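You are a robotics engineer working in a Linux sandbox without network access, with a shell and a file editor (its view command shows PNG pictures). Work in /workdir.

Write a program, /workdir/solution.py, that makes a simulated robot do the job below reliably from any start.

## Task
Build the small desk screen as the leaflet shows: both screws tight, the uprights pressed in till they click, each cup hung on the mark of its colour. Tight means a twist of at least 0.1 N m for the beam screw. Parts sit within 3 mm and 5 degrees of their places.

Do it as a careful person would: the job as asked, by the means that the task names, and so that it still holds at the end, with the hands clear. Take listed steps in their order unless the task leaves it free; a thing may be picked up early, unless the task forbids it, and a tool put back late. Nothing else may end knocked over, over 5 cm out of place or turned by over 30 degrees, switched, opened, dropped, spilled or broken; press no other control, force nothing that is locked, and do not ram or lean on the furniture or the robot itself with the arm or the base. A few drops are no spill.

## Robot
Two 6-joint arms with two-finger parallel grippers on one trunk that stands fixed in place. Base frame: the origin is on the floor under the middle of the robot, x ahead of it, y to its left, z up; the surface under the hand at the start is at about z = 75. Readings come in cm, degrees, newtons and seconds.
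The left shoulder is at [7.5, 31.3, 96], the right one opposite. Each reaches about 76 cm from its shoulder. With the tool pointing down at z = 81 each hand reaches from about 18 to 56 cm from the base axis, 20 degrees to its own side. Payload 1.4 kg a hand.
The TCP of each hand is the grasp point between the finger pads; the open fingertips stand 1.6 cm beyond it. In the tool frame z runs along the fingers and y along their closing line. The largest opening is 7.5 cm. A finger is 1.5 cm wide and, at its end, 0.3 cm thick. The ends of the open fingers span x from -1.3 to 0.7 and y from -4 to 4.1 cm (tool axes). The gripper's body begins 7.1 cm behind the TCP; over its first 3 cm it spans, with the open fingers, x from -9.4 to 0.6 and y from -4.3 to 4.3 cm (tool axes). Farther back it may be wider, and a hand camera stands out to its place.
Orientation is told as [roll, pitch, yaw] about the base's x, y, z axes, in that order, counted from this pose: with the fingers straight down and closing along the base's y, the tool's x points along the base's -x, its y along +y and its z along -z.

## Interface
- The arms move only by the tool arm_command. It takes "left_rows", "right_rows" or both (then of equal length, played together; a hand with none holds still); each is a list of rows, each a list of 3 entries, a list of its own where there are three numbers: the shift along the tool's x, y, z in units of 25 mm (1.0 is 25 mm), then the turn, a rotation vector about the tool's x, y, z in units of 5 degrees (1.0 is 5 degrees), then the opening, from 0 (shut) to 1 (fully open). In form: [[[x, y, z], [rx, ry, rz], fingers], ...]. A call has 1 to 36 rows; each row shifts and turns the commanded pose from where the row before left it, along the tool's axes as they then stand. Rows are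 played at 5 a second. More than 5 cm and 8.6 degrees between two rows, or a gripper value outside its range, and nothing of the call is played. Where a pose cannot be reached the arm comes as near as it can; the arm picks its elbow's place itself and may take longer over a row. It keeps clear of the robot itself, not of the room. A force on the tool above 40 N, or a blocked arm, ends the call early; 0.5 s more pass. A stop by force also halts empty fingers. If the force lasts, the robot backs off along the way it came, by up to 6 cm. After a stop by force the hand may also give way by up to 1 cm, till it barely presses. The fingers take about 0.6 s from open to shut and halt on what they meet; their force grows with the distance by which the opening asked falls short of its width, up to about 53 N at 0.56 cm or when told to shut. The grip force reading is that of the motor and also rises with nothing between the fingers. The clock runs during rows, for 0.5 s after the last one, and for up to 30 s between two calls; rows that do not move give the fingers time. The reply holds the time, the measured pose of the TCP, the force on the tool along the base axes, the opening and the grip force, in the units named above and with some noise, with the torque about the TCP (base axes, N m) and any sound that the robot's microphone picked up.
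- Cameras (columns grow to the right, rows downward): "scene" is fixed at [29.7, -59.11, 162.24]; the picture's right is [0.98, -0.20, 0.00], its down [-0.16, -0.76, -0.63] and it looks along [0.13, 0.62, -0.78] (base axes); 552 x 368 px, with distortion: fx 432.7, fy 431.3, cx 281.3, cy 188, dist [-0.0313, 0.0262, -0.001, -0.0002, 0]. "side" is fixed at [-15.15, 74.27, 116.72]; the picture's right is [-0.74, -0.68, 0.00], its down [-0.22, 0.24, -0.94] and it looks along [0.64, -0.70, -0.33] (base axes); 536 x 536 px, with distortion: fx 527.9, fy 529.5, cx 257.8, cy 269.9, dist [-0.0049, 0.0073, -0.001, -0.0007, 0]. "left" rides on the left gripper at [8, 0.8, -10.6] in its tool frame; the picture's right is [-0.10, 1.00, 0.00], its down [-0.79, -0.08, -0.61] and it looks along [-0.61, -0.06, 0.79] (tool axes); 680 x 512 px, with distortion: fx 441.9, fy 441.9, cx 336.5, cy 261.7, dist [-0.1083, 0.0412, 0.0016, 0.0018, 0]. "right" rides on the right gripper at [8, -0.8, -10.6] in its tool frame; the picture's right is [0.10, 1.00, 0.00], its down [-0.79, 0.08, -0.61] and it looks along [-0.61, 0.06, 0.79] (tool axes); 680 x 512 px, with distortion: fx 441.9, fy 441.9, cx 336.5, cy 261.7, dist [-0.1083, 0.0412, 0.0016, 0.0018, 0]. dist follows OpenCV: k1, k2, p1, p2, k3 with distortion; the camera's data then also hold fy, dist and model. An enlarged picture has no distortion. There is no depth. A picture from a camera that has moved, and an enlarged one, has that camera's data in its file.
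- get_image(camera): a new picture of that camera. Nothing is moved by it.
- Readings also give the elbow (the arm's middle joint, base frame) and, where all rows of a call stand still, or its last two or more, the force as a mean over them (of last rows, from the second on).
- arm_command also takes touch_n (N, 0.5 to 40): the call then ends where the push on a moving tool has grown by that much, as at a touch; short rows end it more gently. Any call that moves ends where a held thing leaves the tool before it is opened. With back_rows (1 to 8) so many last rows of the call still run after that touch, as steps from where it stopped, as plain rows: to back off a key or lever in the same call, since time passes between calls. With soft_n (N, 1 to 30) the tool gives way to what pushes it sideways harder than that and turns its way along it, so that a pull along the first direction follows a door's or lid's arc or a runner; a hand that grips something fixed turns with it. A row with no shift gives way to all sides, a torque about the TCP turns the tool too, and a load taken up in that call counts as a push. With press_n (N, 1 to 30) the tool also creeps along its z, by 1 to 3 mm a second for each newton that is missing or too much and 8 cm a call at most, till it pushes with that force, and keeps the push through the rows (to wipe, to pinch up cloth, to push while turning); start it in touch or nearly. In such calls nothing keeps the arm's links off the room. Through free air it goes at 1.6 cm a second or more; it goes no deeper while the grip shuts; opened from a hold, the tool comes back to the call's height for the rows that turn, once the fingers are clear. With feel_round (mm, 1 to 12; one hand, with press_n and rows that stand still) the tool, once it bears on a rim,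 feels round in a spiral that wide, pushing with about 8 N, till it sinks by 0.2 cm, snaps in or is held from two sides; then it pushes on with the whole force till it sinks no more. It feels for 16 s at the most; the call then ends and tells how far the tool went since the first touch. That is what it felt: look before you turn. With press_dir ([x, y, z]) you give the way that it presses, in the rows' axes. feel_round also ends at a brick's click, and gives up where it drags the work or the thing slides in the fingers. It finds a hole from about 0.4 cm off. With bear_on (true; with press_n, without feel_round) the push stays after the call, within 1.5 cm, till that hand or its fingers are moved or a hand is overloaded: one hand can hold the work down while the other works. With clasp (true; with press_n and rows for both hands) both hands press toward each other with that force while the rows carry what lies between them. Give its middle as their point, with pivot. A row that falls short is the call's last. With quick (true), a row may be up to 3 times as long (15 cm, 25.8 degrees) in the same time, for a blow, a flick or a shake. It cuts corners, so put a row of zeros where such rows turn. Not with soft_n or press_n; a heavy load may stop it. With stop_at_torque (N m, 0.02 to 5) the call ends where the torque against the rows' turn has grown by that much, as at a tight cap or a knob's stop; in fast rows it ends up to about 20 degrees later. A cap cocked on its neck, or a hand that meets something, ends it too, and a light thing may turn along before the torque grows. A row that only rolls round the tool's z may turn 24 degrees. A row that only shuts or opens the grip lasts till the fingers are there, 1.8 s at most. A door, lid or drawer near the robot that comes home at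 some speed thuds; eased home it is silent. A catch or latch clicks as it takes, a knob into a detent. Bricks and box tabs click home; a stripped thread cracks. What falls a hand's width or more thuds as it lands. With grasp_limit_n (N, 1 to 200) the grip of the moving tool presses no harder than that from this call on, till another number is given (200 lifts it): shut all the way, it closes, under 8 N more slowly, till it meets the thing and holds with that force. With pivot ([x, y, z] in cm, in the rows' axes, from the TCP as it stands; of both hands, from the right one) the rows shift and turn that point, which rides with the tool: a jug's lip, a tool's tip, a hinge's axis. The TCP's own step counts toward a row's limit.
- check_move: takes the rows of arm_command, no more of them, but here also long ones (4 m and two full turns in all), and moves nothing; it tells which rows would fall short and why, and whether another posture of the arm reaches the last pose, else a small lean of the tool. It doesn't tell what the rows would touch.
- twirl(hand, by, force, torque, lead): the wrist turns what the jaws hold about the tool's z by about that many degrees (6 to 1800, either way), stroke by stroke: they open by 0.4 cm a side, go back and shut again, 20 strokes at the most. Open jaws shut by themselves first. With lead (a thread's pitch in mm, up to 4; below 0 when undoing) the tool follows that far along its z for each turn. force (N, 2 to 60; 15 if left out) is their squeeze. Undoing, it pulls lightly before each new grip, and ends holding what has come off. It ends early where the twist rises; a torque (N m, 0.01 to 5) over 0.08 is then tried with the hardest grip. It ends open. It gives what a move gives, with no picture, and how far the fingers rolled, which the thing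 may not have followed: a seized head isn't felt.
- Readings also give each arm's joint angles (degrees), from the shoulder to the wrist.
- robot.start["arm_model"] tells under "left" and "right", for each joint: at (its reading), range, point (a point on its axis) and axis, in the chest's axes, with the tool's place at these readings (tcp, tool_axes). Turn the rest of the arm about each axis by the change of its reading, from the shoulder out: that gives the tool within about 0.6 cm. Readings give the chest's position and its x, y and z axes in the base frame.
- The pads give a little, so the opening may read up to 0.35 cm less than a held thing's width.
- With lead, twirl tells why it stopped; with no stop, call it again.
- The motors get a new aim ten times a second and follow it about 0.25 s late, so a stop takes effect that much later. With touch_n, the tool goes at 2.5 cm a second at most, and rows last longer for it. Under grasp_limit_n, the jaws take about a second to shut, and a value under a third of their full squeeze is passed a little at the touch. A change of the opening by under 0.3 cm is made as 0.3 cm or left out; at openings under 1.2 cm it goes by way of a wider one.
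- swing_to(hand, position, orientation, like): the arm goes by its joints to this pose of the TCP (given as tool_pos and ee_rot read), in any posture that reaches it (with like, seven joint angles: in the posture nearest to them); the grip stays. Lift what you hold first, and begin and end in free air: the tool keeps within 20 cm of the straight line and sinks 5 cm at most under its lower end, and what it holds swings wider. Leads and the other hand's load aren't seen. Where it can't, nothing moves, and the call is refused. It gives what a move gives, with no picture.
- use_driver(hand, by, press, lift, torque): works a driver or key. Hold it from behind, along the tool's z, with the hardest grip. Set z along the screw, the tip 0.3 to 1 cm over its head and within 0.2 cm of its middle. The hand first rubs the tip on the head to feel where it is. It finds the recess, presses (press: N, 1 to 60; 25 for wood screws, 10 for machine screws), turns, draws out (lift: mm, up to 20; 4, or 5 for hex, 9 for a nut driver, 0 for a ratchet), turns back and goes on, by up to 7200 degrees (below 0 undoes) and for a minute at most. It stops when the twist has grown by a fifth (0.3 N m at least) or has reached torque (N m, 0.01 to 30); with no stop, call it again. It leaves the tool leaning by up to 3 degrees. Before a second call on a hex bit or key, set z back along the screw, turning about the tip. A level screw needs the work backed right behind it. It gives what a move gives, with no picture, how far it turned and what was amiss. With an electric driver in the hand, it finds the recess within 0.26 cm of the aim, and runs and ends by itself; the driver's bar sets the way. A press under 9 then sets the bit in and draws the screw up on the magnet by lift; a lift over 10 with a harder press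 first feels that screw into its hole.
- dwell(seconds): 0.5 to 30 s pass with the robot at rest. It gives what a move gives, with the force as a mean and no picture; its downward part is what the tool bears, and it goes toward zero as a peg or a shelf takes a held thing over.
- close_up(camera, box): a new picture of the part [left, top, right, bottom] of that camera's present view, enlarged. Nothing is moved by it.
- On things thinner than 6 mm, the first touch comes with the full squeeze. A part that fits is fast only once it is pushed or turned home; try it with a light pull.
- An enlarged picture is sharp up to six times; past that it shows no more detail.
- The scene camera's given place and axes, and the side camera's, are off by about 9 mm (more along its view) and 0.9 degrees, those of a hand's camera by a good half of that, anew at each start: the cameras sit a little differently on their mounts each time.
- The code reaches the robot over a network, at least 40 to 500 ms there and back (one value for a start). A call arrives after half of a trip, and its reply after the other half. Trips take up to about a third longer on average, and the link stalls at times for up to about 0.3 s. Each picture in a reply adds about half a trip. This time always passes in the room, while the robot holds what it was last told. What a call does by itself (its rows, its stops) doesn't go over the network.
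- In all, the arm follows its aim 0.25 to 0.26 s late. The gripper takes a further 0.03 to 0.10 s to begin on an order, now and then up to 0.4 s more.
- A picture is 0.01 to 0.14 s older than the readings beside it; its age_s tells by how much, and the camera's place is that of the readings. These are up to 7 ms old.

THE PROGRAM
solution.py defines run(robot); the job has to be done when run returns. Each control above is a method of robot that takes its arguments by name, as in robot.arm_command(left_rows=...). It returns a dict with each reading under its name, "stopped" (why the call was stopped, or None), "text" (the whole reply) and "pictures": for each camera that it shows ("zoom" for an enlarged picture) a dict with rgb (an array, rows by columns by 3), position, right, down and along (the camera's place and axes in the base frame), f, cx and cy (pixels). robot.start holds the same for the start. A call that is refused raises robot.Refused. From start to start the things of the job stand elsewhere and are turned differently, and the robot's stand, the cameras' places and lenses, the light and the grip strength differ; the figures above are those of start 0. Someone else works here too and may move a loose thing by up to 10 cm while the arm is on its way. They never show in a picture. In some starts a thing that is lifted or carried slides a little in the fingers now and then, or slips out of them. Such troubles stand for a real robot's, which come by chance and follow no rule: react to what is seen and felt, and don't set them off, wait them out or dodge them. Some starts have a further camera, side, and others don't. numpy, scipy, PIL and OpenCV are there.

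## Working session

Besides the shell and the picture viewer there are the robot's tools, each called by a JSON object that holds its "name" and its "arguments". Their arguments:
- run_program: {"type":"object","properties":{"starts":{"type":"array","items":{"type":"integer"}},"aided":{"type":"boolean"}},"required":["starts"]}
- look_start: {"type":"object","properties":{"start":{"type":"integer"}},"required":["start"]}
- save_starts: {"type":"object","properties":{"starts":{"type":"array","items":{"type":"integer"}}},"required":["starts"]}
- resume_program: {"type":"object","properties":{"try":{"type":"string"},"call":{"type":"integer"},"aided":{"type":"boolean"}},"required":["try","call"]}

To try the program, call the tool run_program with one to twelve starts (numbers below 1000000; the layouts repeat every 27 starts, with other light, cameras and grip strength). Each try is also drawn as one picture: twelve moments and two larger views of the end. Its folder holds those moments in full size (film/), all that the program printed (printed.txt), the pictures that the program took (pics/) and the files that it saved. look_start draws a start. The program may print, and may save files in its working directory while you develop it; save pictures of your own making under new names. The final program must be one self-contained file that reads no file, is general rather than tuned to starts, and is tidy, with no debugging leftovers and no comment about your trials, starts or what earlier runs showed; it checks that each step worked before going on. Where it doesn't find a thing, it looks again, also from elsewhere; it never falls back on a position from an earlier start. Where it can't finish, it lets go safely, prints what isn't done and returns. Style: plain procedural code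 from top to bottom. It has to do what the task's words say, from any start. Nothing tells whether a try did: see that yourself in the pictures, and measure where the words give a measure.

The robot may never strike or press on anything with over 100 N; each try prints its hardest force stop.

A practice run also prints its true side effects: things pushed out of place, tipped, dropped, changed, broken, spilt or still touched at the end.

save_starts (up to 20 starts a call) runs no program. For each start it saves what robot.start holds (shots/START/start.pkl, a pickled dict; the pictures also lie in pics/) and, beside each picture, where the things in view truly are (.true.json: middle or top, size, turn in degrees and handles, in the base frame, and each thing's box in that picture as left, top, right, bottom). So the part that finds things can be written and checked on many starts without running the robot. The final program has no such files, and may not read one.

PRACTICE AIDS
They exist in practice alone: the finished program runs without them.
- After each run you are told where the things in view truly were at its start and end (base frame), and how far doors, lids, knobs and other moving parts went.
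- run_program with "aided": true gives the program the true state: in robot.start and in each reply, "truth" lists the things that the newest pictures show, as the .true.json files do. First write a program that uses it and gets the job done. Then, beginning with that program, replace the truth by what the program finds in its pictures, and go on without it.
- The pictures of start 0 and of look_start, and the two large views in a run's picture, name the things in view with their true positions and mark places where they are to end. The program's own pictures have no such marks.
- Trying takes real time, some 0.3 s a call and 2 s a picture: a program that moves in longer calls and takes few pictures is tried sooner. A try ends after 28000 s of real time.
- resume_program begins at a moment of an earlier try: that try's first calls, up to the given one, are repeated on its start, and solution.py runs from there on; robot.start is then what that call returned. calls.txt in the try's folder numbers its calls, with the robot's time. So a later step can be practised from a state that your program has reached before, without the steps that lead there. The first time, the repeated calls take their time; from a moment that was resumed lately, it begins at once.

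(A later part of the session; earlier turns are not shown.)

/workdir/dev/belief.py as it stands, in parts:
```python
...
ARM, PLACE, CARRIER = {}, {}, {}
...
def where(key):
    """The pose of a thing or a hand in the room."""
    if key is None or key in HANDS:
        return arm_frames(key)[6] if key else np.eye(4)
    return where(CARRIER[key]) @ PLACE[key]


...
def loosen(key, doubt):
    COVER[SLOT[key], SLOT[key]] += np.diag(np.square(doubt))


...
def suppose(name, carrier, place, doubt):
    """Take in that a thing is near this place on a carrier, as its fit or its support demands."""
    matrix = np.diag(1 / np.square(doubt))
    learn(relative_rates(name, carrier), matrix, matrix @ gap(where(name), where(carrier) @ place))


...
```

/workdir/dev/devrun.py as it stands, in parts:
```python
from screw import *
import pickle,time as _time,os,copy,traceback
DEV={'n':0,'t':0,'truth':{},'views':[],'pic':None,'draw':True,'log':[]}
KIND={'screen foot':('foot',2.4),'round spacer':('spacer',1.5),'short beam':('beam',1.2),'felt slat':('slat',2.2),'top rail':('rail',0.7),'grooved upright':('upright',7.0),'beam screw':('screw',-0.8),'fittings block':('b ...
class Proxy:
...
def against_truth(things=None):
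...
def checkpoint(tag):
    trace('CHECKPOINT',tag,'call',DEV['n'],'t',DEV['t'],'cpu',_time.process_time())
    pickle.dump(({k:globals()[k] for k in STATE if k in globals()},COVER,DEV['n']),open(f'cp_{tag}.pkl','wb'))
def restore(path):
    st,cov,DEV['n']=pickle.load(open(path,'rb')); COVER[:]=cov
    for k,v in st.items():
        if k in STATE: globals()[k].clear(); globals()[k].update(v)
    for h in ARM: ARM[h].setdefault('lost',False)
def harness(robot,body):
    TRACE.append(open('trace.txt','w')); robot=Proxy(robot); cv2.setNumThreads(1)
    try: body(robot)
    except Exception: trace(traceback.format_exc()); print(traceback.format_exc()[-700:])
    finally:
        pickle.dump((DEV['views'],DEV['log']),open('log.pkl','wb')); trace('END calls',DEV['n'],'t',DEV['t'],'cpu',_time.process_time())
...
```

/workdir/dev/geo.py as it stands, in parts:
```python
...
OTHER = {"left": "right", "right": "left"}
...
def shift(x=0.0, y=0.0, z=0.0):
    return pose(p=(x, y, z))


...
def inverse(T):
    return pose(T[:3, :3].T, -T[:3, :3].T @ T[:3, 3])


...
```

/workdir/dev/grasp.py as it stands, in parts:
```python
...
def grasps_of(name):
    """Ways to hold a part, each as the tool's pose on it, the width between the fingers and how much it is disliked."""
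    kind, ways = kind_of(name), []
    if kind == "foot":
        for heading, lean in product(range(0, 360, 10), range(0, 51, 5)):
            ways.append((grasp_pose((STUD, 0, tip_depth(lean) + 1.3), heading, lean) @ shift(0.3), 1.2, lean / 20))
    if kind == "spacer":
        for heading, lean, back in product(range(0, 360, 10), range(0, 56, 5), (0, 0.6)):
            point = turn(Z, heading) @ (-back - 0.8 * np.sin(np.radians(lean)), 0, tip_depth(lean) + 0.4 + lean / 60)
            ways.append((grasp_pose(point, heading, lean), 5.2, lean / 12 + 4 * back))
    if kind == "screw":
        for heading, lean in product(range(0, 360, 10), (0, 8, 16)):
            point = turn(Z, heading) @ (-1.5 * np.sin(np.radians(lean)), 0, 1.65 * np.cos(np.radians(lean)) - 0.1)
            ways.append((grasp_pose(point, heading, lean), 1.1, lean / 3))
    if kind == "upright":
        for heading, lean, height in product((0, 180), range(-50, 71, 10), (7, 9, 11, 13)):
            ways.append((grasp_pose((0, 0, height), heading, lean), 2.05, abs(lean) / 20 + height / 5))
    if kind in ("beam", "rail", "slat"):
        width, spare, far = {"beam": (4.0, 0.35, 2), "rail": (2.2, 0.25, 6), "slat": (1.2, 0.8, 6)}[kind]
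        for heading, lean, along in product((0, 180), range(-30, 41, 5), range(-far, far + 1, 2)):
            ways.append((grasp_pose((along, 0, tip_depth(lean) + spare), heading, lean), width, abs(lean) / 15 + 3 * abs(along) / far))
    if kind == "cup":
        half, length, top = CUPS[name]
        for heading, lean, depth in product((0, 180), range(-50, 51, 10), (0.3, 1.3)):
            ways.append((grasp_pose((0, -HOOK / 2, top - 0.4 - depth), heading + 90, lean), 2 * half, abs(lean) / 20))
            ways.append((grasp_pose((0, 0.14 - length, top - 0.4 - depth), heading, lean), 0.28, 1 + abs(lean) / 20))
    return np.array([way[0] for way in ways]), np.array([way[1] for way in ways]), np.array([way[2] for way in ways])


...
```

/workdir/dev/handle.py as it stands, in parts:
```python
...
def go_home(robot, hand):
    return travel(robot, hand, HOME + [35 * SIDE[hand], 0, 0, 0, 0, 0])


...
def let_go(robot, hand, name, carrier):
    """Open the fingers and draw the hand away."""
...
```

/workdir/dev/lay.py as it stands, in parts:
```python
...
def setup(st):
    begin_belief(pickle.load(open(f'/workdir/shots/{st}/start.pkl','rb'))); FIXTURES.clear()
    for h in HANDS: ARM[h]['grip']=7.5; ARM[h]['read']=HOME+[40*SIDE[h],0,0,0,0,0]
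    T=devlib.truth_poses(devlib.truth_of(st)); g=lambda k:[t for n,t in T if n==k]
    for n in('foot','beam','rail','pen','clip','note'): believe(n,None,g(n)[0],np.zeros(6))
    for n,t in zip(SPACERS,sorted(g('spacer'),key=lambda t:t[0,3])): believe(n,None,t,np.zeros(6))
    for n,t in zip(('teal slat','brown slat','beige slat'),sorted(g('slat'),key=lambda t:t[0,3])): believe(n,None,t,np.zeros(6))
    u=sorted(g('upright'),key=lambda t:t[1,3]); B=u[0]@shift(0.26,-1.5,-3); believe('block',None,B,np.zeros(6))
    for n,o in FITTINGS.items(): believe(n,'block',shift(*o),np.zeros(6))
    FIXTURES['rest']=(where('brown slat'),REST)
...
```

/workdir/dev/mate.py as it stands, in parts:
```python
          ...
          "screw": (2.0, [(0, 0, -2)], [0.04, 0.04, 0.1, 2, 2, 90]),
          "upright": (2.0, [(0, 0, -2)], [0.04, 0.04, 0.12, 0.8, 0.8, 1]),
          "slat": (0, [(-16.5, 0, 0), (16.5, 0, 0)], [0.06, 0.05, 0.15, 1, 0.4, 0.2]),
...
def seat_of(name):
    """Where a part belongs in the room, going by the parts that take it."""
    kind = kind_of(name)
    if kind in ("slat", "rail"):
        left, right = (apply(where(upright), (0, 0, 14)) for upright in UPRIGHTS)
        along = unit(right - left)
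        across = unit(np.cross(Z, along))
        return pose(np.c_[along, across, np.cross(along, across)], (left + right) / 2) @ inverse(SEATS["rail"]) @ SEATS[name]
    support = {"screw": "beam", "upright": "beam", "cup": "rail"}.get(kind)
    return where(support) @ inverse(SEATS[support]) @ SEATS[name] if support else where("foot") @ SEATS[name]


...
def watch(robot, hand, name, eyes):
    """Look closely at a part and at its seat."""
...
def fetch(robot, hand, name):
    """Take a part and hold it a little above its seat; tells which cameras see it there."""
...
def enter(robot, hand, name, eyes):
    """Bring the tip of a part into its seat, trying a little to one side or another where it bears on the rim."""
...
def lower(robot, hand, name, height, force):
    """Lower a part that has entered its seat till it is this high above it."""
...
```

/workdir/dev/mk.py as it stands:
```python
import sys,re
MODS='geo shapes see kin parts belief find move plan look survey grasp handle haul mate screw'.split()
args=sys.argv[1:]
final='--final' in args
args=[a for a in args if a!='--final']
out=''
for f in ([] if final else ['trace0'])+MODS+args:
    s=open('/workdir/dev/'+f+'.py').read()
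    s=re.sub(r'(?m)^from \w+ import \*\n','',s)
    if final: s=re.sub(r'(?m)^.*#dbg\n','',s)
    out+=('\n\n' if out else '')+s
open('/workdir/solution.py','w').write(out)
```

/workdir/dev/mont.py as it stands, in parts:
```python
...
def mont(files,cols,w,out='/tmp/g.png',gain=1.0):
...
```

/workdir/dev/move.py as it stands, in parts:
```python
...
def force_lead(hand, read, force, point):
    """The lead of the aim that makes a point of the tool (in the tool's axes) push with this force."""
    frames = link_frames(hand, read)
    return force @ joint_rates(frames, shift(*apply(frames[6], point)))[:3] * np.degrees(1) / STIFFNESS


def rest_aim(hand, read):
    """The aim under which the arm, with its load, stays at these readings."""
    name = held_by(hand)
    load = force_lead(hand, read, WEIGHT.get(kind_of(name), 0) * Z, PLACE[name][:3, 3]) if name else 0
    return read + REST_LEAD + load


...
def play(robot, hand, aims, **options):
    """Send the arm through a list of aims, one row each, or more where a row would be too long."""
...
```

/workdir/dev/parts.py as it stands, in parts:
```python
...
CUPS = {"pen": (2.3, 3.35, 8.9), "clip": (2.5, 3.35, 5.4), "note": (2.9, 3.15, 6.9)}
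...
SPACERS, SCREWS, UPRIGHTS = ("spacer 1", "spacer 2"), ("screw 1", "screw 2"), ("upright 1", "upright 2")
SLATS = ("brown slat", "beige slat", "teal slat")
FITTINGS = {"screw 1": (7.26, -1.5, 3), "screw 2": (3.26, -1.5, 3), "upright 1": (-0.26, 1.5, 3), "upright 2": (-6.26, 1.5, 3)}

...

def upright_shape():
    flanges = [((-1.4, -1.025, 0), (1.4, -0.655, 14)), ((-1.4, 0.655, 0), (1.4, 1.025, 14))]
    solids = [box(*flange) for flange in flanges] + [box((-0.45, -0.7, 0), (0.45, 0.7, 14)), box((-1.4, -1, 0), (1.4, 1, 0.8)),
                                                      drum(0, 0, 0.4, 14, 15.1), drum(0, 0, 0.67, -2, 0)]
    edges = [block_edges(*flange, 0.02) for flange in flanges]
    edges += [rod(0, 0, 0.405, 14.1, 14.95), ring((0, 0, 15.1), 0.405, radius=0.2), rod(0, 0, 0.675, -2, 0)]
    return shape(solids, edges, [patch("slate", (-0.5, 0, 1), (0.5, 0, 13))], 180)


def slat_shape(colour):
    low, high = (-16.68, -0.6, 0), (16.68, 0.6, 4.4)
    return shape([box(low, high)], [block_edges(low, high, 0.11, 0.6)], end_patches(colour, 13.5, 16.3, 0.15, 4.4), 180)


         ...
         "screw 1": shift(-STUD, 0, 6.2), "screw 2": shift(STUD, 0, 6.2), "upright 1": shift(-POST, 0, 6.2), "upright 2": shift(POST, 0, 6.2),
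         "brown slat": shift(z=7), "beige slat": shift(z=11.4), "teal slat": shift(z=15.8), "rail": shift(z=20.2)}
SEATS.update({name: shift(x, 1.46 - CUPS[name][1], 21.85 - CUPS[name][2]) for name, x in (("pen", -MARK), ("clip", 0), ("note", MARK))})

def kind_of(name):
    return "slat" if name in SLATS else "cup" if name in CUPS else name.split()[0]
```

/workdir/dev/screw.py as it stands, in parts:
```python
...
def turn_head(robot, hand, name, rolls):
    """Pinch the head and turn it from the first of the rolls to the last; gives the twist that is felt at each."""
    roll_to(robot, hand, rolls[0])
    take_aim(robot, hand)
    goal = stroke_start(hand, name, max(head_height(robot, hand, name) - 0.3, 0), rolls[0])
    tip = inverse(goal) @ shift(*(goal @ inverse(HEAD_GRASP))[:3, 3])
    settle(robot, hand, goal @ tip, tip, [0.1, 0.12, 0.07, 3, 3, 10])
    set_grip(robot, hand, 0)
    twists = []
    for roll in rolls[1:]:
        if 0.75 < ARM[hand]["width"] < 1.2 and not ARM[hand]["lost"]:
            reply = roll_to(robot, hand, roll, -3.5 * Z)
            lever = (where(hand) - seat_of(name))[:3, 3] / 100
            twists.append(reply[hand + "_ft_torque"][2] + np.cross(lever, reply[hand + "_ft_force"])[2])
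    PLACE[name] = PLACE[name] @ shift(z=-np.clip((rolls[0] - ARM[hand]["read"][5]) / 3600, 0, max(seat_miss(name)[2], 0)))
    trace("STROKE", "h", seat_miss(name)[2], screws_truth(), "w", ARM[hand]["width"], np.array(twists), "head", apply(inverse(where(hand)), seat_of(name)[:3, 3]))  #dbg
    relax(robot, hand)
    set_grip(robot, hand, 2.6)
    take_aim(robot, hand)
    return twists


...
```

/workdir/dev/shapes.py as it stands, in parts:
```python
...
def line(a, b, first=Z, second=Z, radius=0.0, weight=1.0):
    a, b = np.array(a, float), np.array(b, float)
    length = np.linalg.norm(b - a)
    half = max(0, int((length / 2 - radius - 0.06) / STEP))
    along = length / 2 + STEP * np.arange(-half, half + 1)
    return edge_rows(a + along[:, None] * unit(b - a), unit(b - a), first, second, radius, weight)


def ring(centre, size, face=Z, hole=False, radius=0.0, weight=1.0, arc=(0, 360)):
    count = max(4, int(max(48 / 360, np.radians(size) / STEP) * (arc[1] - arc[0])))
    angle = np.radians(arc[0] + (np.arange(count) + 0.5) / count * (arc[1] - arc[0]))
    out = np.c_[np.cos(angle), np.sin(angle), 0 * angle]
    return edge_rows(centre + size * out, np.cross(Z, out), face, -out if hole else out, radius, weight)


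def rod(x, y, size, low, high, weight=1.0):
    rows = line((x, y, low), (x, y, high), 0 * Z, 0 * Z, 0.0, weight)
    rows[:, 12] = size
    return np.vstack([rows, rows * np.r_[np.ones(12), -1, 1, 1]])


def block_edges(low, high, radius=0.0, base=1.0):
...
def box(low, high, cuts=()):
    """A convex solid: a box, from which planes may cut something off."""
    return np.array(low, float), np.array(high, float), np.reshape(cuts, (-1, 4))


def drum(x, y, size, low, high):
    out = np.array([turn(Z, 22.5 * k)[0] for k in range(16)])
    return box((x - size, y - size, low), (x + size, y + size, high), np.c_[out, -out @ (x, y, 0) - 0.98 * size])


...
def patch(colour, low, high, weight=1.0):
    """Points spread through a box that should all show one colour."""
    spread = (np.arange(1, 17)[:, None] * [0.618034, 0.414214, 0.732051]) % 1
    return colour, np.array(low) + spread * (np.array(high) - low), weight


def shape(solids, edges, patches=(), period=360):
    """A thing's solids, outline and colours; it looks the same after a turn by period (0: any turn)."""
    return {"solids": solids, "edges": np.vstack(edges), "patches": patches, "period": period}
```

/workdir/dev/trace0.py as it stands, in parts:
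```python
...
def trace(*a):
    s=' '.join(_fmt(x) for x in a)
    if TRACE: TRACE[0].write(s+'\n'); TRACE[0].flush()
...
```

View /tmp/g.png

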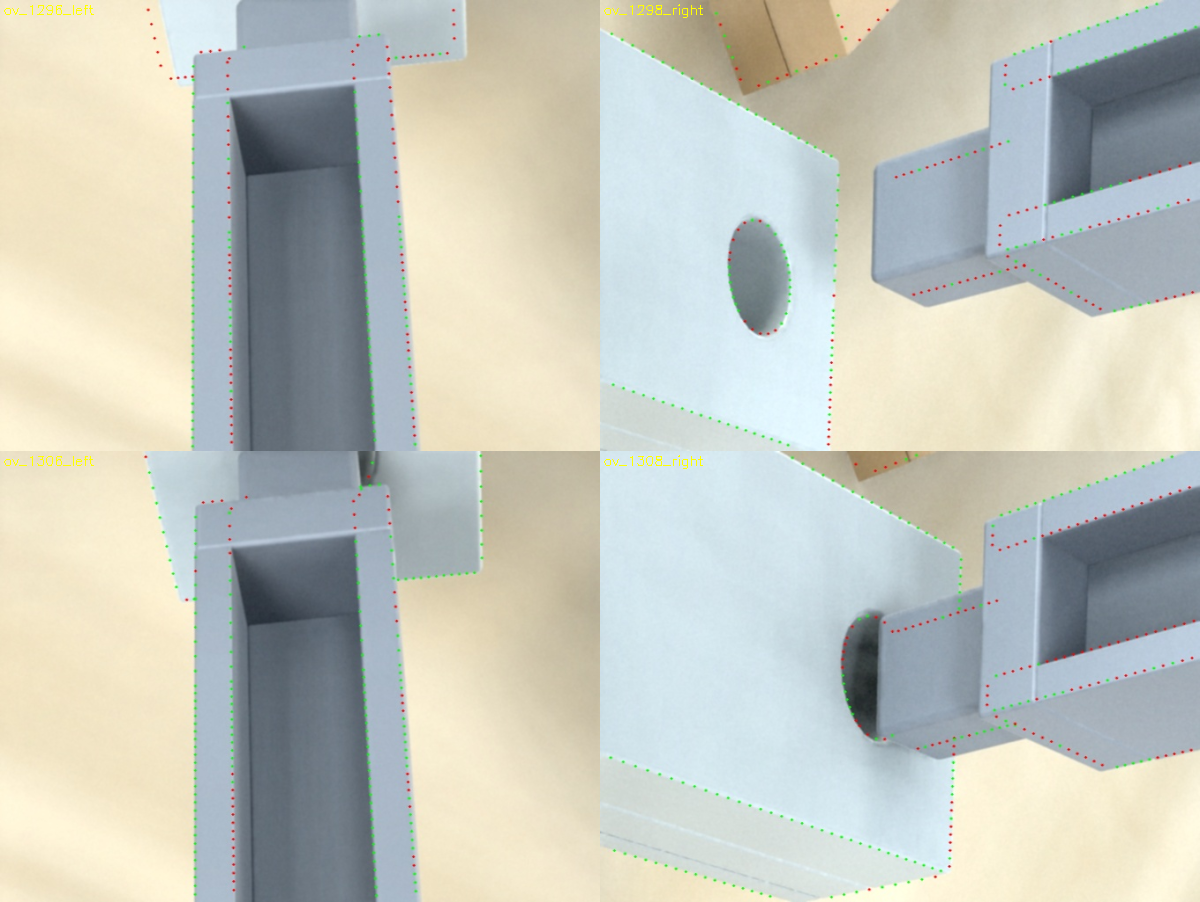

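```bash
cd /workdir/dev; python3 - <<'E'
import re
s=open('parts.py').read()
a=s.index('def upright_shape'); b=s.index('def slat_shape')
s=s[:a]+'''def upright_shape():
    base, peg = ((-1.39, -1.025, 0), (1.39, 1.025, 0.8)), ((-0.65, -0.65, -1.8), (0.65, 0.65, 0))
    flanges = [((-1.39, -1.025, 0.8), (1.39, -0.645, 14.2)), ((-1.39, 0.645, 0.8), (1.39, 1.025, 14.2))]
    solids = [box(*block) for block in flanges + [base, peg]] + [box((-0.38, -0.7, 0), (0.38, 0.7, 14.2)), drum(0, 0, 0.4, 14, 15.3)]
    edges = [block_edges(*block, 0.03) for block in flanges + [base, peg]]
    edges += [rod(0, 0, 0.405, 14.3, 15.15), ring((0, 0, 15.3), 0.405, radius=0.2)]
    edges += [line((a * 0.38, b * 0.645, 0.8), (a * 0.38, b * 0.645, 14.2), a * X, -b * Y, weight=0.5) for a, b in product((-1, 1), repeat=2)]
    return shape(solids, edges, [patch("slate", (-0.5, 0, 1), (0.5, 0, 13))], 180)


'''+s[b:]
s=s.replace('"upright 1": (-0.26, 1.5, 3), "upright 2": (-6.26, 1.5, 3)','"upright 1": (-0.26, 1.5, 2.8), "upright 2": (-6.26, 1.5, 2.8)')
s=s.replace('"rail": shift(z=20.2)','"rail": shift(z=20.4)').replace('21.85 - CUPS','22.05 - CUPS')
open('parts.py','w').write(s)
s=open('mate.py').read()
s=s.replace('"upright": (2.0, [(0, 0, -2)]','"upright": (1.8, [(0, 0, -1.8)]').replace('(0, 0, 14)) for upright','(0, 0, 14.2)) for upright')
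open('mate.py','w').write(s)
for f in ('devrun.py','devlib.py'):
    s=open(f).read().replace("('upright',7.0)","('upright',6.75)"); open(f,'w').write(s)
s=open('lay.py').read().replace("shift(0.26,-1.5,-3)","shift(0.26,-1.5,-2.8)"); open('lay.py','w').write(s)
E
W=200 ./tv 030 "track\|travel\|viewpoint" | tail -50
```

```text
  watch right upright 1 0.83 [-0.00 0.13 2.15 0.14 -0.26 -0.01]
   settle left [-0.00 -0.02 0.10 -0.05 0.20 0.06] 2
  watch left upright 1 0.96 [-0.11 0.03 2.17 0.01 -0.13 -0.02]
  watch right upright 1 0.82 [-0.11 0.04 2.14 0.01 -0.13 -0.02]
   dip 0.20 [-0.11 0.03 2.13 -0.01 -0.12 -0.01]
   dip 0.60 [-0.08 -0.04 1.87 -0.31 -0.28 -0.04]
   dip 1.00 [-0.00 -0.12 1.40 -0.75 -0.59 -0.06]
  watch left upright 1 0.96 [0.08 -0.05 1.41 -0.67 -0.61 -0.15]
  watch right upright 1 0.86 [0.06 -0.00 1.39 -0.61 -0.58 -0.11]
ENTER upright 1 0 False [0.06 -0.00 1.39 -0.61 -0.58 -0.11]
LOWER [0.08 -0.14 0.25 -0.23 -0.39 0.01]
  watch left upright 1 0.96 [0.09 -0.04 0.32 -0.05 -0.32 -0.04]
  watch right upright 1 0.88 [0.06 0.00 0.30 0.02 -0.27 0.02]
CHECKPOINT lowered call 1349 t 2028.20 cpu 12.92
  watch left upright 1 0.96 [0.05 0.00 0.26 0.12 -0.14 -0.00]
  watch right upright 1 0.96 [0.04 0.02 0.22 0.14 -0.13 0.06]
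PRESS 6 [-2.00 0.80 3.70] [0.00 0.02 0.04] [0.05 -0.06 0.36 -0.30 -0.08 -0.01] (((53.80 41.50 84.50) -98.00 0) ((52.10 15.20 88.10) -140.00 1))
  watch left upright 1 0.97 [0.03 0.02 0.24 0.19 -0.09 0.01]
  watch right upright 1 0.94 [0.03 0.03 0.21 0.19 -0.11 0.08]
PRESS 10 [3.20 -2.10 11.10] [0.01 0.08 0.00] [0.01 0.06 0.10 -0.13 -0.06 -0.05] (((53.80 41.50 84.50) -98.00 0) ((52.10 15.20 88.00) -140.00 1))
  watch left upright 1 0.96 [0.02 0.01 0.20 0.17 -0.08 0.07]
  watch right upright 1 0.95 [0.02 0.02 0.19 0.18 -0.07 0.11]
PRESS 14 [1.00 -1.40 13.60] [-0.06 0.12 -0.03] [-0.08 0.10 0.07 -0.03 0.03 -0.01] (((53.80 41.50 84.50) -98.00 0) ((52.10 15.20 88.00) -140.00 0))
  watch left upright 1 0.95 [0.09 0.00 0.15 0.14 -0.18 0.06]
  watch right upright 1 0.96 [0.07 0.03 0.14 0.19 -0.11 0.13]
PRESS 18 [-2.70 0.20 16.70] [-0.10 0.09 0.02] [-0.00 0.09 0.11 -0.01 -0.08 -0.00] (((53.80 41.50 84.50) -98.00 0) ((52.10 15.20 88.00) -140.00 0))
REPLY 1370 arm_command heard: snap
  watch left upright 1 0.95 [0.22 -0.08 -0.02 0.02 -0.28 0.07]
  watch right upright 1 0.93 [0.15 0.04 0.07 0.26 -0.05 0.15]
PRESS 22 [-1.90 0.50 21.30] [-0.18 0.00 0.04] [-0.10 -0.01 0.40 -0.17 0.12 0.10] (((53.80 41.50 84.50) -98.00 0) ((52.00 15.10 87.90) -140.00 0))
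  watch left upright 1 0.94 [0.32 -0.22 -0.23 -0.22 -0.36 0.09]
  watch right upright 1 0.85 [0.22 0.03 0.13 0.22 -0.19 0.07]
PRESS 26 [-0.40 -0.80 25.50] [-0.17 0.10 0.04] [-0.04 0.09 0.41 0.02 -0.01 -0.01] (((53.80 41.50 84.50) -98.00 0) ((52.00 15.10 87.90) -140.00 0))
  watch left upright 1 0.98 [0.42 -0.22 -0.48 -0.50 -0.58 -0.06]
  watch right upright 1 0.00 [0.42 -0.22 -0.48 -0.50 -0.58 -0.07]
PRESS 30 [0.40 -0.50 27.40] [-0.12 0.23 0.03] [-0.08 0.49 0.33 -0.19 0.07 -0.01] (((53.80 41.50 84.50) -98.00 0) ((52.00 15.10 87.90) -140.00 0))
REPLY 1385 arm_command stopped in row 6 (left hand): the arm was blocked; the commanded pose is now the measured one
STOPPED left stopped in row 6 (left hand): the arm was blocked; the commanded pose is now the measured one
  watch left upright 1 0.96 [0.05 0.01 0.45 0.33 0.31 -0.02]
  watch right upright 1 0.96 [0.06 0.01 0.47 0.33 0.31 0.11]
PRESS 34 [-0.80 -0.40 7.50] [-0.03 0.08 0.04] [-0.04 -1.08 -0.42 -0.22 0.46 0.09] (((53.80 41.50 84.50) -98.00 0) ((52.00 15.10 87.90) -140.00 0))
REPLY 1390 arm_command stopped in row 6 (left hand): the arm was blocked; the commanded pose is now the measured one
STOPPED left stopped in row 6 (left hand): the arm was blocked; the commanded pose is now the measured one
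  watch left upright 1 0.97 [0.05 0.01 0.51 0.42 0.70 -0.06]
  watch right upright 1 0.93 [0.05 0.01 0.46 0.39 0.56 0.06]
PRESS 38 [-1.70 0.30 6.50] [0.06 0.35 0.10] [-0.15 -0.49 0.83 -0.79 0.26 0.00] (((53.80 41.50 84.50) -98.00 0) ((52.00 15.10 87.90) -140.00 0))
  watch left upright 1 0.97 [0.04 0.01 0.49 0.38 0.65 0.05]
  watch right upright 1 0.92 [0.05 0.01 0.48 0.36 0.61 0.07]
CHECKPOINT pressed call 1399 t 2063.00 cpu 26.26
END calls 1399 t 2063.00 cpu 26.26
```

```bash
cd /workdir/dev; cat > build.py <<'E'
from screw import *
# ---------------------------------------------------------------- building the screen

SCREW_START = 0.52
SEATED = [0.04, 0.04, 0.03, 0.3, 0.3, 0.5]


def clicked(reply):
    return any(sound in line for line in reply["text"].split("\n") if line.startswith("heard") for sound in ("snap", "click"))


def push(robot, hand, force, point):
    """Push down with a point of the tool for a moment, and ease off again."""
    read = ARM[hand]["read"]
    rest, lead = rest_aim(hand, read), force_lead(hand, read, -force * Z, point)
    reply = play(robot, hand, [rest + part * lead for part in (0.3, 0.6, 0.85, 1, 1, 1, 0.6, 0.3, 0)])
    trace("PUSH", force, reply[hand + "_ft_force"], ARM[hand]["read"] - read, clicked(reply))  #dbg
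    return reply


def press_home(robot, hand, name):
    """Push the upright in the hand down its own axis, harder and harder, till it clicks."""
    return any(clicked(push(robot, hand, force, PLACE[name][:3, 3])) for force in range(14, 43, 4))


def put(robot, hand, name):
    """Take a part and leave it in its seat."""
    eyes = fetch(robot, hand, name)
    checkpoint("fetched_" + name)  #dbg
    if eyes is None or not enter(robot, hand, name, eyes):
        return False
    checkpoint("entered_" + name)  #dbg
    lower(robot, hand, name, {"screw": SCREW_START + 0.1, "upright": 0.2}.get(kind_of(name), 0), 3)
    watch(robot, hand, name, eyes)
    if name in UPRIGHTS and not press_home(robot, hand, name):
        return False
    go_home(robot, OTHER[hand])
    let_go(robot, hand, name, "foot")
    loosen(name, [0.15, 0.15, 0.3, 1, 1, 1])
    suppose(name, "foot", inverse(where("foot")) @ seat_of(name), [0.1, 0.1, 0.2, 0.7, 0.7, 90 if name in SPACERS else 1])
    watch(robot, hand, name, [hand])
    checkpoint("done_" + name)  #dbg
    return True
E
sed -i 's/haul mate screw/haul mate screw build/' mk.py; sed -i 's/^from screw import/from build import/' devrun.py
python3 - <<'E'
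s=open('/workdir/dev/grasp.py').read()
s=s.replace("product((0, 180), range(-50, 71, 10), (7, 9, 11, 13))","product((0, 180), range(-20, 61, 10), (7, 8.5, 10, 12))")
open('/workdir/dev/grasp.py','w').write(s)
E
cat > x1.py <<'E'
def body(robot):
    restore('/workdir/runs/028_start0/cp_done_screw 2.pkl')
    for n in UPRIGHTS: PLACE[n]=PLACE[n]@shift(z=-0.2)
    for hand,name in [('left',n) for n in UPRIGHTS+SLATS]+[('right',n) for n in ('rail','pen','clip','note')]:
        trace('=====',name)
        go_home(robot,OTHER[hand])
        ok=put(robot,hand,name)
        trace('PUT',name,ok,[r for r in against_truth() if r[0]==name])
        if not ok: break
def run(robot): harness(robot,body)
E
python3 mk.py devrun x1
```

```text
(no output)
```

{"name": "resume_program", "arguments": {"try": "028_start0", "call": 1273, "aided": true}}

```text
start 0: the program ran to its end; ended at 2332 s after 283 calls; force stops 0; side effects: none; picture: runs/032_start0/film.png
truly, at the start (base frame, cm): screen foot middle [61.5, 7.0, 77.4], turned -90.0 degrees; round spacer middle [72.6, 31.4, 76.5], turned -164.0 degrees; round spacer middle [63.0, 36.4, 76.5], turned -167.0 degrees; short beam middle [42.4, -13.1, 76.2], turned -84.0 degrees; felt slat middle [34.7, 29.9, 77.8], turned -92.0 degrees; felt slat middle [38.5, 29.8, 77.8], turned -92.0 degrees; felt slat middle [30.9, 30.0, 77.8], turned -92.0 degrees; top rail middle [33.5, -12.7, 75.7], turned -92.0 degrees; pen cup middle [53.1, -14.9, 79.4], turned -84.0 degrees; clip cup middle [52.9, -22.1, 77.7], turned -92.0 degrees; note cup middle [52.6, -33.1, 78.4], turned -83.0 degrees; beam screw middle [49.5, 32.5, 77.2], turned 172.0 degrees; grooved upright middle [53.8, 41.5, 84.5], turned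 -98.0 degrees; beam screw middle [49.0, 28.5, 77.2], turned 172.0 degrees; grooved upright middle [53.0, 35.5, 84.5], turned -98.0 degrees; slat rest middle [34.7, 29.9, 76.0], turned -92.0 degrees
truly, at the end (base frame, cm): screen foot middle [38.7, 4.1, 77.4], turned -140.0 degrees; round spacer middle [46.4, 10.5, 77.3], turned 75.0 degrees; round spacer middle [31.0, -2.3, 77.3], turned 78.0 degrees; short beam middle [38.8, 4.1, 80.0], turned -140.0 degrees; felt slat middle [38.8, 4.0, 84.1], turned -140.0 degrees; felt slat middle [38.5, 29.8, 77.8], turned -91.0 degrees; felt slat middle [30.8, 30.0, 77.8], turned -91.0 degrees; top rail middle [26.2, -31.1, 75.7], turned -86.0 degrees; pen cup middle [54.9, -43.8, 79.4], turned -89.0 degrees; clip cup middle [52.9, -22.1, 77.7], turned -92.0 degrees; note cup middle [52.6, -33.1, 78.4], turned -83.0 degrees; grooved upright middle [25.6, -6.9, 87.9], turned 40.0 degrees; beam screw middle [46.4, 10.5, 80.4], turned 58.0 degrees; grooved upright middle [52.0, 15.1, 87.9], turned -139.0 degrees; slat rest middle [34.7, 29.9, 76.0], turned -91.0 degrees; fittings block middle [51.4, 35.5, 76.1], turned -98.0 degrees
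```

```bash
cd /workdir/dev; W=150 ./tv 032 "track\|travel\|  dip" | grep -v "watch left" | tail -120
```

```text
===== upright 1
  grasp left upright 1 merit 7.70 8.00 8.00 at [0.00 0.00 10.00] lean 30.00 2.05
  is there upright 1 0.85 0.87
  is there upright 1 0.83 0.89
   settle left [-0.05 0.08 -0.08 0.01 0.25 -0.25] 6
  gripped upright 1 2.02 2.05 [0.05 -0.08 0.08 -0.01 -0.25 0.25]
  in hand upright 1 [0.01 -0.05 0.08 -0.24 0.79 -0.95] 2.02
  viewpoint right [51.83 14.42 81.46] 5 [48.87 -8.91 96.67] 1.44 1.00
  watch right upright 1 0.71 [0.15 0.08 3.83 0.34 -0.15 0.22]
CHECKPOINT fetched_upright 1 call 1299 t 1997.00 cpu 3.57
   settle left [-0.03 0.01 -0.09 -0.06 0.02 0.00] 9
  watch right upright 1 0.70 [-0.02 0.14 2.15 0.22 0.09 -0.05]
   settle left [-0.02 0.00 -0.10 -0.10 -0.08 -0.07] 2
  watch right upright 1 0.73 [0.01 0.07 2.14 0.12 0.07 0.02]
  watch right upright 1 0.73 [-0.03 -0.01 1.32 -0.55 -0.14 0.14]
ENTER upright 1 0 True [-0.03 -0.01 1.32 -0.55 -0.14 0.14]
CHECKPOINT entered_upright 1 call 1320 t 2012.40 cpu 6.78
LOWER [-0.01 -0.10 0.08 -0.11 0.10 0.24]
  watch right upright 1 0.87 [-0.04 0.03 0.08 0.10 0.18 0.22]
PUSH 14 (2.50 -0.70 2.60) [0.07 -0.06 0.08 -0.07 0.07 0.01] False
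PUSH 18 (-2.30 -0.70 1.00) [0.05 0.00 0.04 -0.04 0.02 -0.02] False
REPLY 1327 arm_command heard: snap
PUSH 22 (-3.70 -0.20 -0.40) [-0.20 -0.04 0.30 0.11 0.19 0.22] True
CHECKPOINT done_upright 1 call 1333 t 2040.00 cpu 8.55
PUT upright 1 True ((upright 1 [-0.29 -0.76 0.13] -1.00 0))
===== upright 2
  grasp left upright 2 merit 8.59 7.82 8.00 at [0.00 0.00 7.00] lean 20.00 2.05
  is there upright 2 0.87 0.73
  is there upright 2 0.79 0.56
   settle left [-0.05 0.05 -0.06 -0.16 -0.63 0.07] 3
  gripped upright 2 2.02 2.05 [0.05 -0.06 0.07 0.19 0.64 -0.06]
  in hand upright 2 [0.09 0.06 0.15 0.24 -0.87 0.21] 2.02
  viewpoint right [25.25 -7.44 81.51] 25 [31.19 -23.55 96.71] 2.12 1.00
  watch right upright 2 0.83 [-0.63 -0.05 3.76 0.08 1.15 -0.09]
CHECKPOINT fetched_upright 2 call 1358 t 2094.60 cpu 13.36
   settle left [0.01 -0.00 0.06 0.03 0.32 -0.05] 12
  watch right upright 2 0.74 [-0.13 0.07 1.94 -0.11 -0.21 0.10]
   settle left [0.02 0.00 0.07 0.05 0.42 -0.05] 6
  watch right upright 2 0.77 [-0.07 0.08 1.96 -0.05 -0.33 0.02]
   settle left [0.01 0.02 0.07 0.07 0.44 -0.01] 3
  watch right upright 2 0.75 [-0.02 0.12 1.98 0.03 -0.39 -0.04]
  watch right upright 2 0.75 [-0.02 0.00 1.46 -0.59 -0.36 -0.05]
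ENTER upright 2 0 True [-0.02 0.00 1.46 -0.59 -0.36 -0.05]
CHECKPOINT entered_upright 2 call 1394 t 2120.50 cpu 19.27
LOWER [0.06 -0.03 0.07 -0.11 -0.37 -0.08]
  watch right upright 2 0.80 [0.01 -0.01 0.10 -0.07 -0.32 -0.00]
PUSH 14 (0.20 0.40 2.00) [0.09 -0.14 -0.03 0.05 -0.19 -0.01] False
PUSH 18 (-0.30 1.30 1.30) [0.21 -0.00 0.11 -0.02 -0.10 -0.08] False
PUSH 22 (2.10 0.10 2.30) [0.11 -0.06 0.30 -0.27 -0.47 0.10] False
PUSH 26 (2.20 -0.80 1.10) [0.11 -0.05 0.12 -0.12 -0.19 -0.03] False
REPLY 1404 arm_command heard: snap
PUSH 30 (-1.50 -0.10 0.60) [-0.14 0.15 0.17 -0.29 -0.16 0.11] True
CHECKPOINT done_upright 2 call 1411 t 2152.80 cpu 21.61
PUT upright 2 True ((upright 2 [-0.36 -0.54 0.31] 0.02 0))
===== brown slat
  grasp left brown slat merit 4.40 8.00 3.45 at [0.00 0.00 2.60] lean 20.00 1.20
  is there brown slat 0.86 0.76
  is there brown slat 0.86 0.35
   settle left [-0.13 -0.00 0.01 -0.24 0.84 0.49] 2
  gripped brown slat 0.73 1.20 [0.13 -0.00 -0.01 0.24 -0.84 -0.49]
  in hand brown slat [-0.08 -0.10 -0.06 0.87 -0.93 0.02] 0.73
  viewpoint right [38.42 3.38 95.83] 14 [35.57 -29.83 120.14] 0.20 0.60
  watch right brown slat 0.68 [-0.32 -0.38 15.59 -4.37 -0.22 0.84]
CHECKPOINT fetched_brown slat call 1434 t 2198.90 cpu 25.09
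   settle left [0.25 0.02 -0.22 0.58 -0.95 -0.17] 15
  watch right brown slat 0.57 [-0.06 -0.04 13.90 -1.06 0.72 0.04]
   settle left [0.24 0.01 -0.14 0.73 -0.94 -0.11] 15
  watch right brown slat 0.73 [-0.06 -0.03 13.76 -0.96 0.76 0.10]
   settle left [0.15 0.05 -0.07 0.48 -0.61 -0.05] 15
  watch right brown slat 0.73 [-0.05 -0.06 13.69 -0.58 0.51 0.15]
   settle left [0.12 -0.05 -0.01 0.37 -0.32 -0.00] 15
  watch right brown slat 0.75 [-0.06 0.05 13.69 -0.42 0.43 -0.04]
   settle left [0.16 0.14 -0.00 0.55 -0.26 -0.51] 15
  watch right brown slat 0.74 [-0.07 -0.16 13.66 -0.58 0.29 0.66]
  watch right brown slat 0.75 [-0.08 -0.18 12.84 -1.81 0.32 0.70]
ENTER brown slat 0 False [-0.08 -0.18 12.84 -1.81 0.32 0.70]
CHECKPOINT entered_brown slat call 1531 t 2283.20 cpu 34.45
LOWER [-0.02 -0.25 10.70 -1.09 0.15 0.14]
LOWER [0.03 -0.02 8.84 0.01 0.02 -0.02]
LOWER [-0.02 -0.03 6.83 -0.12 0.03 -0.02]
LOWER [-0.03 -0.03 4.85 0.04 0.02 -0.03]
LOWER [-0.05 -0.01 2.91 0.15 0.00 0.01]
LOWER [-0.07 -0.01 0.93 0.15 0.00 -0.04]
LOWER [-0.09 -0.02 -0.29 0.35 -0.01 0.00]
  watch right brown slat 0.84 [-0.21 -0.01 -0.24 0.56 0.15 0.16]
CHECKPOINT done_brown slat call 1549 t 2318.90 cpu 37.17
PUT brown slat True ((brown slat [-0.26 -0.55 0.37] -0.44 0))
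===== beige slat
  grasp left beige slat merit 4.50 8.00 3.53 at [0.00 0.00 2.60] lean 20.00 1.20
  is there beige slat 0.77 0.78
  is there beige slat 0.00 0.45
CHECKPOINT fetched_beige slat call 1556 t 2331.50 cpu 38.55
PUT beige slat False ((beige slat [-0.22 -0.59 0.01] -0.74 0))
END calls 1556 t 2331.50 cpu 38.56
```

View /workdir/runs/032_start0/film.png

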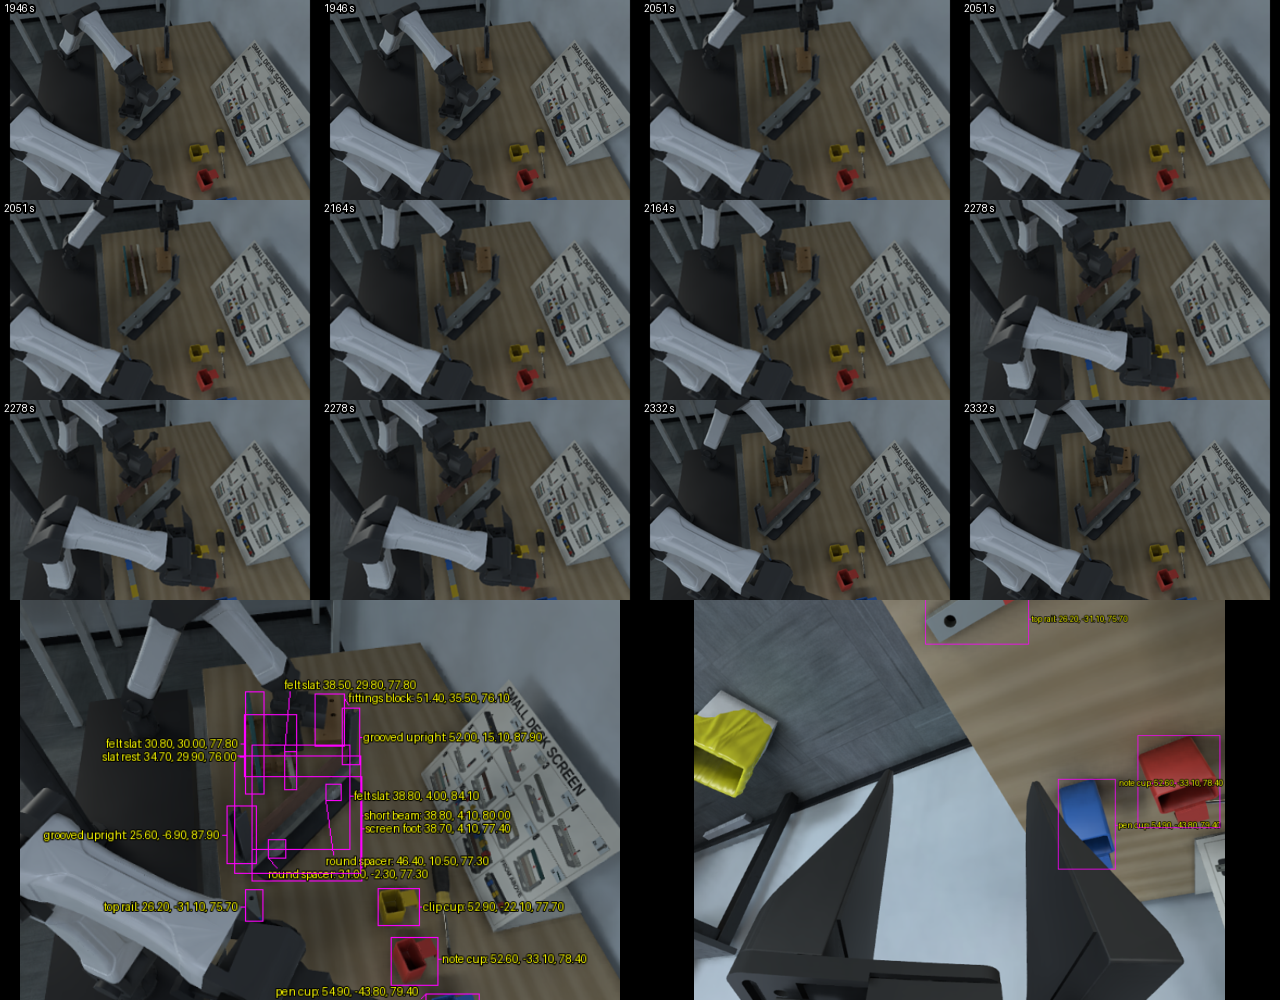

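```bash
cd /workdir/dev; R=/workdir/runs/032_start0; tail -12 $R/trace.txt | cut -c1-150; grep -n "fetched_brown" -A34 $R/trace.txt | cut -c1-190; python3 - <<'E'
import mont,glob
R='/workdir/runs/032_start0/'
fs=sorted(glob.glob(R+'ov_*'))
print([f.split('ov_')[1][:-4] for f in fs if 1410<int(f.split('ov_')[1][:4])<1460 or int(f.split('ov_')[1][:4])>1540])
E
```

```text
   follow left beige slat 207 0.77 4.81 [0.02 0.02 -0.01 0.03 -0.06 0.14] 
  SHOW 1554 left 1 t 2328.10
  is there beige slat 0.77 0.78
  track left 7 miss [0.09 -0.26 0.38 0.01 0.39 -0.04]
   follow left teal slat 190 0.96 3.36 [-0.03 -0.04 -0.04 -0.07 0.01 0.16] 
   follow left block 124 0.99 4.04 [0.03 0.05 0.07 0.08 0.01 -0.01] 
   follow left beige slat 131 0.51 0.22 [0.00 0.01 -0.00 -0.01 -0.00 -0.00] REJECT
  SHOW 1556 left 1 t 2331.50
  is there beige slat 0.00 0.45
CHECKPOINT fetched_beige slat call 1556 t 2331.50 cpu 38.55
PUT beige slat False ((beige slat [-0.22 -0.59 0.01] -0.74 0))
END calls 1556 t 2331.50 cpu 38.56
385:CHECKPOINT fetched_brown slat call 1434 t 2198.90 cpu 25.09
386-   settle left [0.09 0.39 -0.35 0.83 0.21 -0.14]
387-    pulse left [-0.26 0.45 0.00 -0.45 0.30 0.08] got [-0.17 0.02 -0.04 -0.05 0.60 -0.00] thr [1.58 1.28 0.84 0.79 1.24 0.98]
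388-   settle left [0.15 0.36 -0.43 0.77 -0.27 -0.07]
389-    pulse left [0.00 0.45 0.00 -0.45 -0.45 -0.20] got [0.06 0.08 -0.00 -0.18 -0.28 -0.28] thr [1.58 1.36 0.84 0.94 1.64 1.00]
390-   settle left [0.13 0.27 -0.42 0.64 -0.22 0.04]
391-    pulse left [0.00 0.45 0.00 -0.45 -0.40 0.29] got [0.03 0.03 -0.01 0.08 -0.13 0.10] thr [1.58 1.45 0.84 1.09 1.70 1.09]
392-   settle left [0.09 0.27 -0.38 0.67 -0.09 0.05]
393-    pulse left [0.00 0.45 0.00 -0.45 -0.27 0.18] got [0.05 0.01 0.02 0.01 -0.01 0.08] thr [1.58 1.53 0.84 1.24 1.70 1.20]
394-   settle left [0.09 0.27 -0.37 0.69 -0.08 0.05]
395-    pulse left [0.00 0.45 0.00 -0.45 -0.27 0.10] got [0.03 -0.03 0.04 -0.03 -0.05 0.02] thr [1.58 1.62 0.84 1.39 1.70 1.30]
396-   settle left [0.08 0.27 -0.36 0.69 -0.03 0.05]
397-    pulse left [0.00 0.45 0.00 -0.45 -0.22 0.08] got [0.06 0.08 0.02 -0.08 -0.15 -0.01] thr [1.58 1.70 0.84 1.55 1.70 1.40]
398-   settle left [0.04 0.27 -0.29 0.73 0.11 0.06]
399-    pulse left [0.00 0.41 0.00 -0.45 -0.08 0.09] got [0.06 0.93 -0.09 -0.09 -0.06 0.09] thr [1.58 1.57 0.84 1.70 1.70 1.41]
400-   settle left [0.03 0.21 0.32 1.51 0.15 -0.03]
401-    pulse left [0.00 -0.45 0.00 -0.45 -0.02 0.00] got [0.02 -0.42 -0.11 -0.20 0.02 0.02] thr [1.58 1.48 0.84 1.70 1.70 1.00]
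402-   settle left [0.03 0.09 0.04 0.86 0.17 -0.04]
403-    pulse left [-0.43 0.00 0.00 -0.20 0.37 0.08] got [-0.30 -0.01 -0.01 -0.11 1.28 0.20] thr [1.70 1.48 0.84 1.70 1.06 1.28]
404-   settle left [0.34 0.06 -0.15 0.64 -0.88 -0.31]
405-    pulse left [-0.16 0.00 0.00 -0.07 -0.45 -0.28] got [-0.12 0.04 -0.07 -0.09 0.07 -0.37] thr [1.70 1.48 0.84 1.67 1.70 0.91]
406-   settle left [0.29 -0.03 -0.20 0.53 -0.96 -0.05]
407-    pulse left [0.00 0.00 0.00 0.16 -0.45 0.25] got [0.03 -0.02 -0.01 0.38 -0.06 0.65] thr [1.70 1.48 0.84 0.92 1.70 1.10]
408-   settle left [0.29 0.11 -0.20 0.66 -0.93 -0.48]
409-    pulse left [0.00 0.00 0.00 -0.28 -0.45 -0.45] got [0.05 0.00 -0.01 -0.39 -0.04 -0.78] thr [1.70 1.48 0.84 1.51 1.70 0.74]
410-   settle left [0.29 -0.05 -0.21 0.55 -0.97 0.07]
411-    pulse left [0.00 0.00 0.00 0.19 -0.45 0.38] got [-0.14 -0.04 0.01 0.33 0.02 0.67] thr [1.70 1.48 0.84 0.70 1.70 0.93]
412-   settle left [0.25 0.07 -0.21 0.63 -0.94 -0.31]
413-    pulse left [0.00 0.00 0.00 -0.21 -0.45 -0.43] got [0.10 0.03 -0.02 -0.16 -0.03 -0.34] thr [1.70 1.48 0.84 1.59 1.70 0.83]
414-   settle left [0.25 0.02 -0.22 0.58 -0.95 -0.17]
415-   follow left foot 122 0.98 0.96 [-0.02 -0.04 -0.05 -0.07 0.00 0.02] 
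416-   follow left spacer 1 15 1.00 0.04 [-0.00 -0.00 0.01 0.00 0.01 -0.00] 
417-   follow left beam 67 0.97 1.75 [-0.00 -0.01 0.02 0.02 0.00 0.03] 
418-   follow left brown slat 64 0.55 1.16 [0.00 0.01 0.01 -0.06 0.01 -0.08] 
419-  SHOW 1449 left 1 t 2213.20
['1411_left', '1417_left', '1419_left', '1425_left', '1430_left', '1431_right', '1432_right', '1433_right', '1449_left', '1450_right', '1451_right', '1452_right', '1541_right', '1542_right', '1548_left', '1549_left', '1554_left', '1556_left']
```

```bash
cd /workdir/dev; python3 - <<'E'
import mont,glob
R='/workdir/runs/032_start0/ov_'
mont.mont([R+n+'.jpg' for n in ['1556_left','1449_left','1450_right','1451_right','1452_right','1548_left']],3,560)
E
grep -n "travel left" /workdir/runs/032_start0/trace.txt | tail -4
```

```text
171:  travel left [-48.19 32.12 82.77 64.31 -22.44 87.85] corners 3
336:  travel left [-20.62 19.40 121.86 44.67 18.16 -69.33] corners 3
361:  travel left [-51.20 29.60 66.49 81.71 17.40 -88.66] corners 3
684:  travel left [-17.32 25.10 112.94 46.59 18.58 -72.99] corners 3
```

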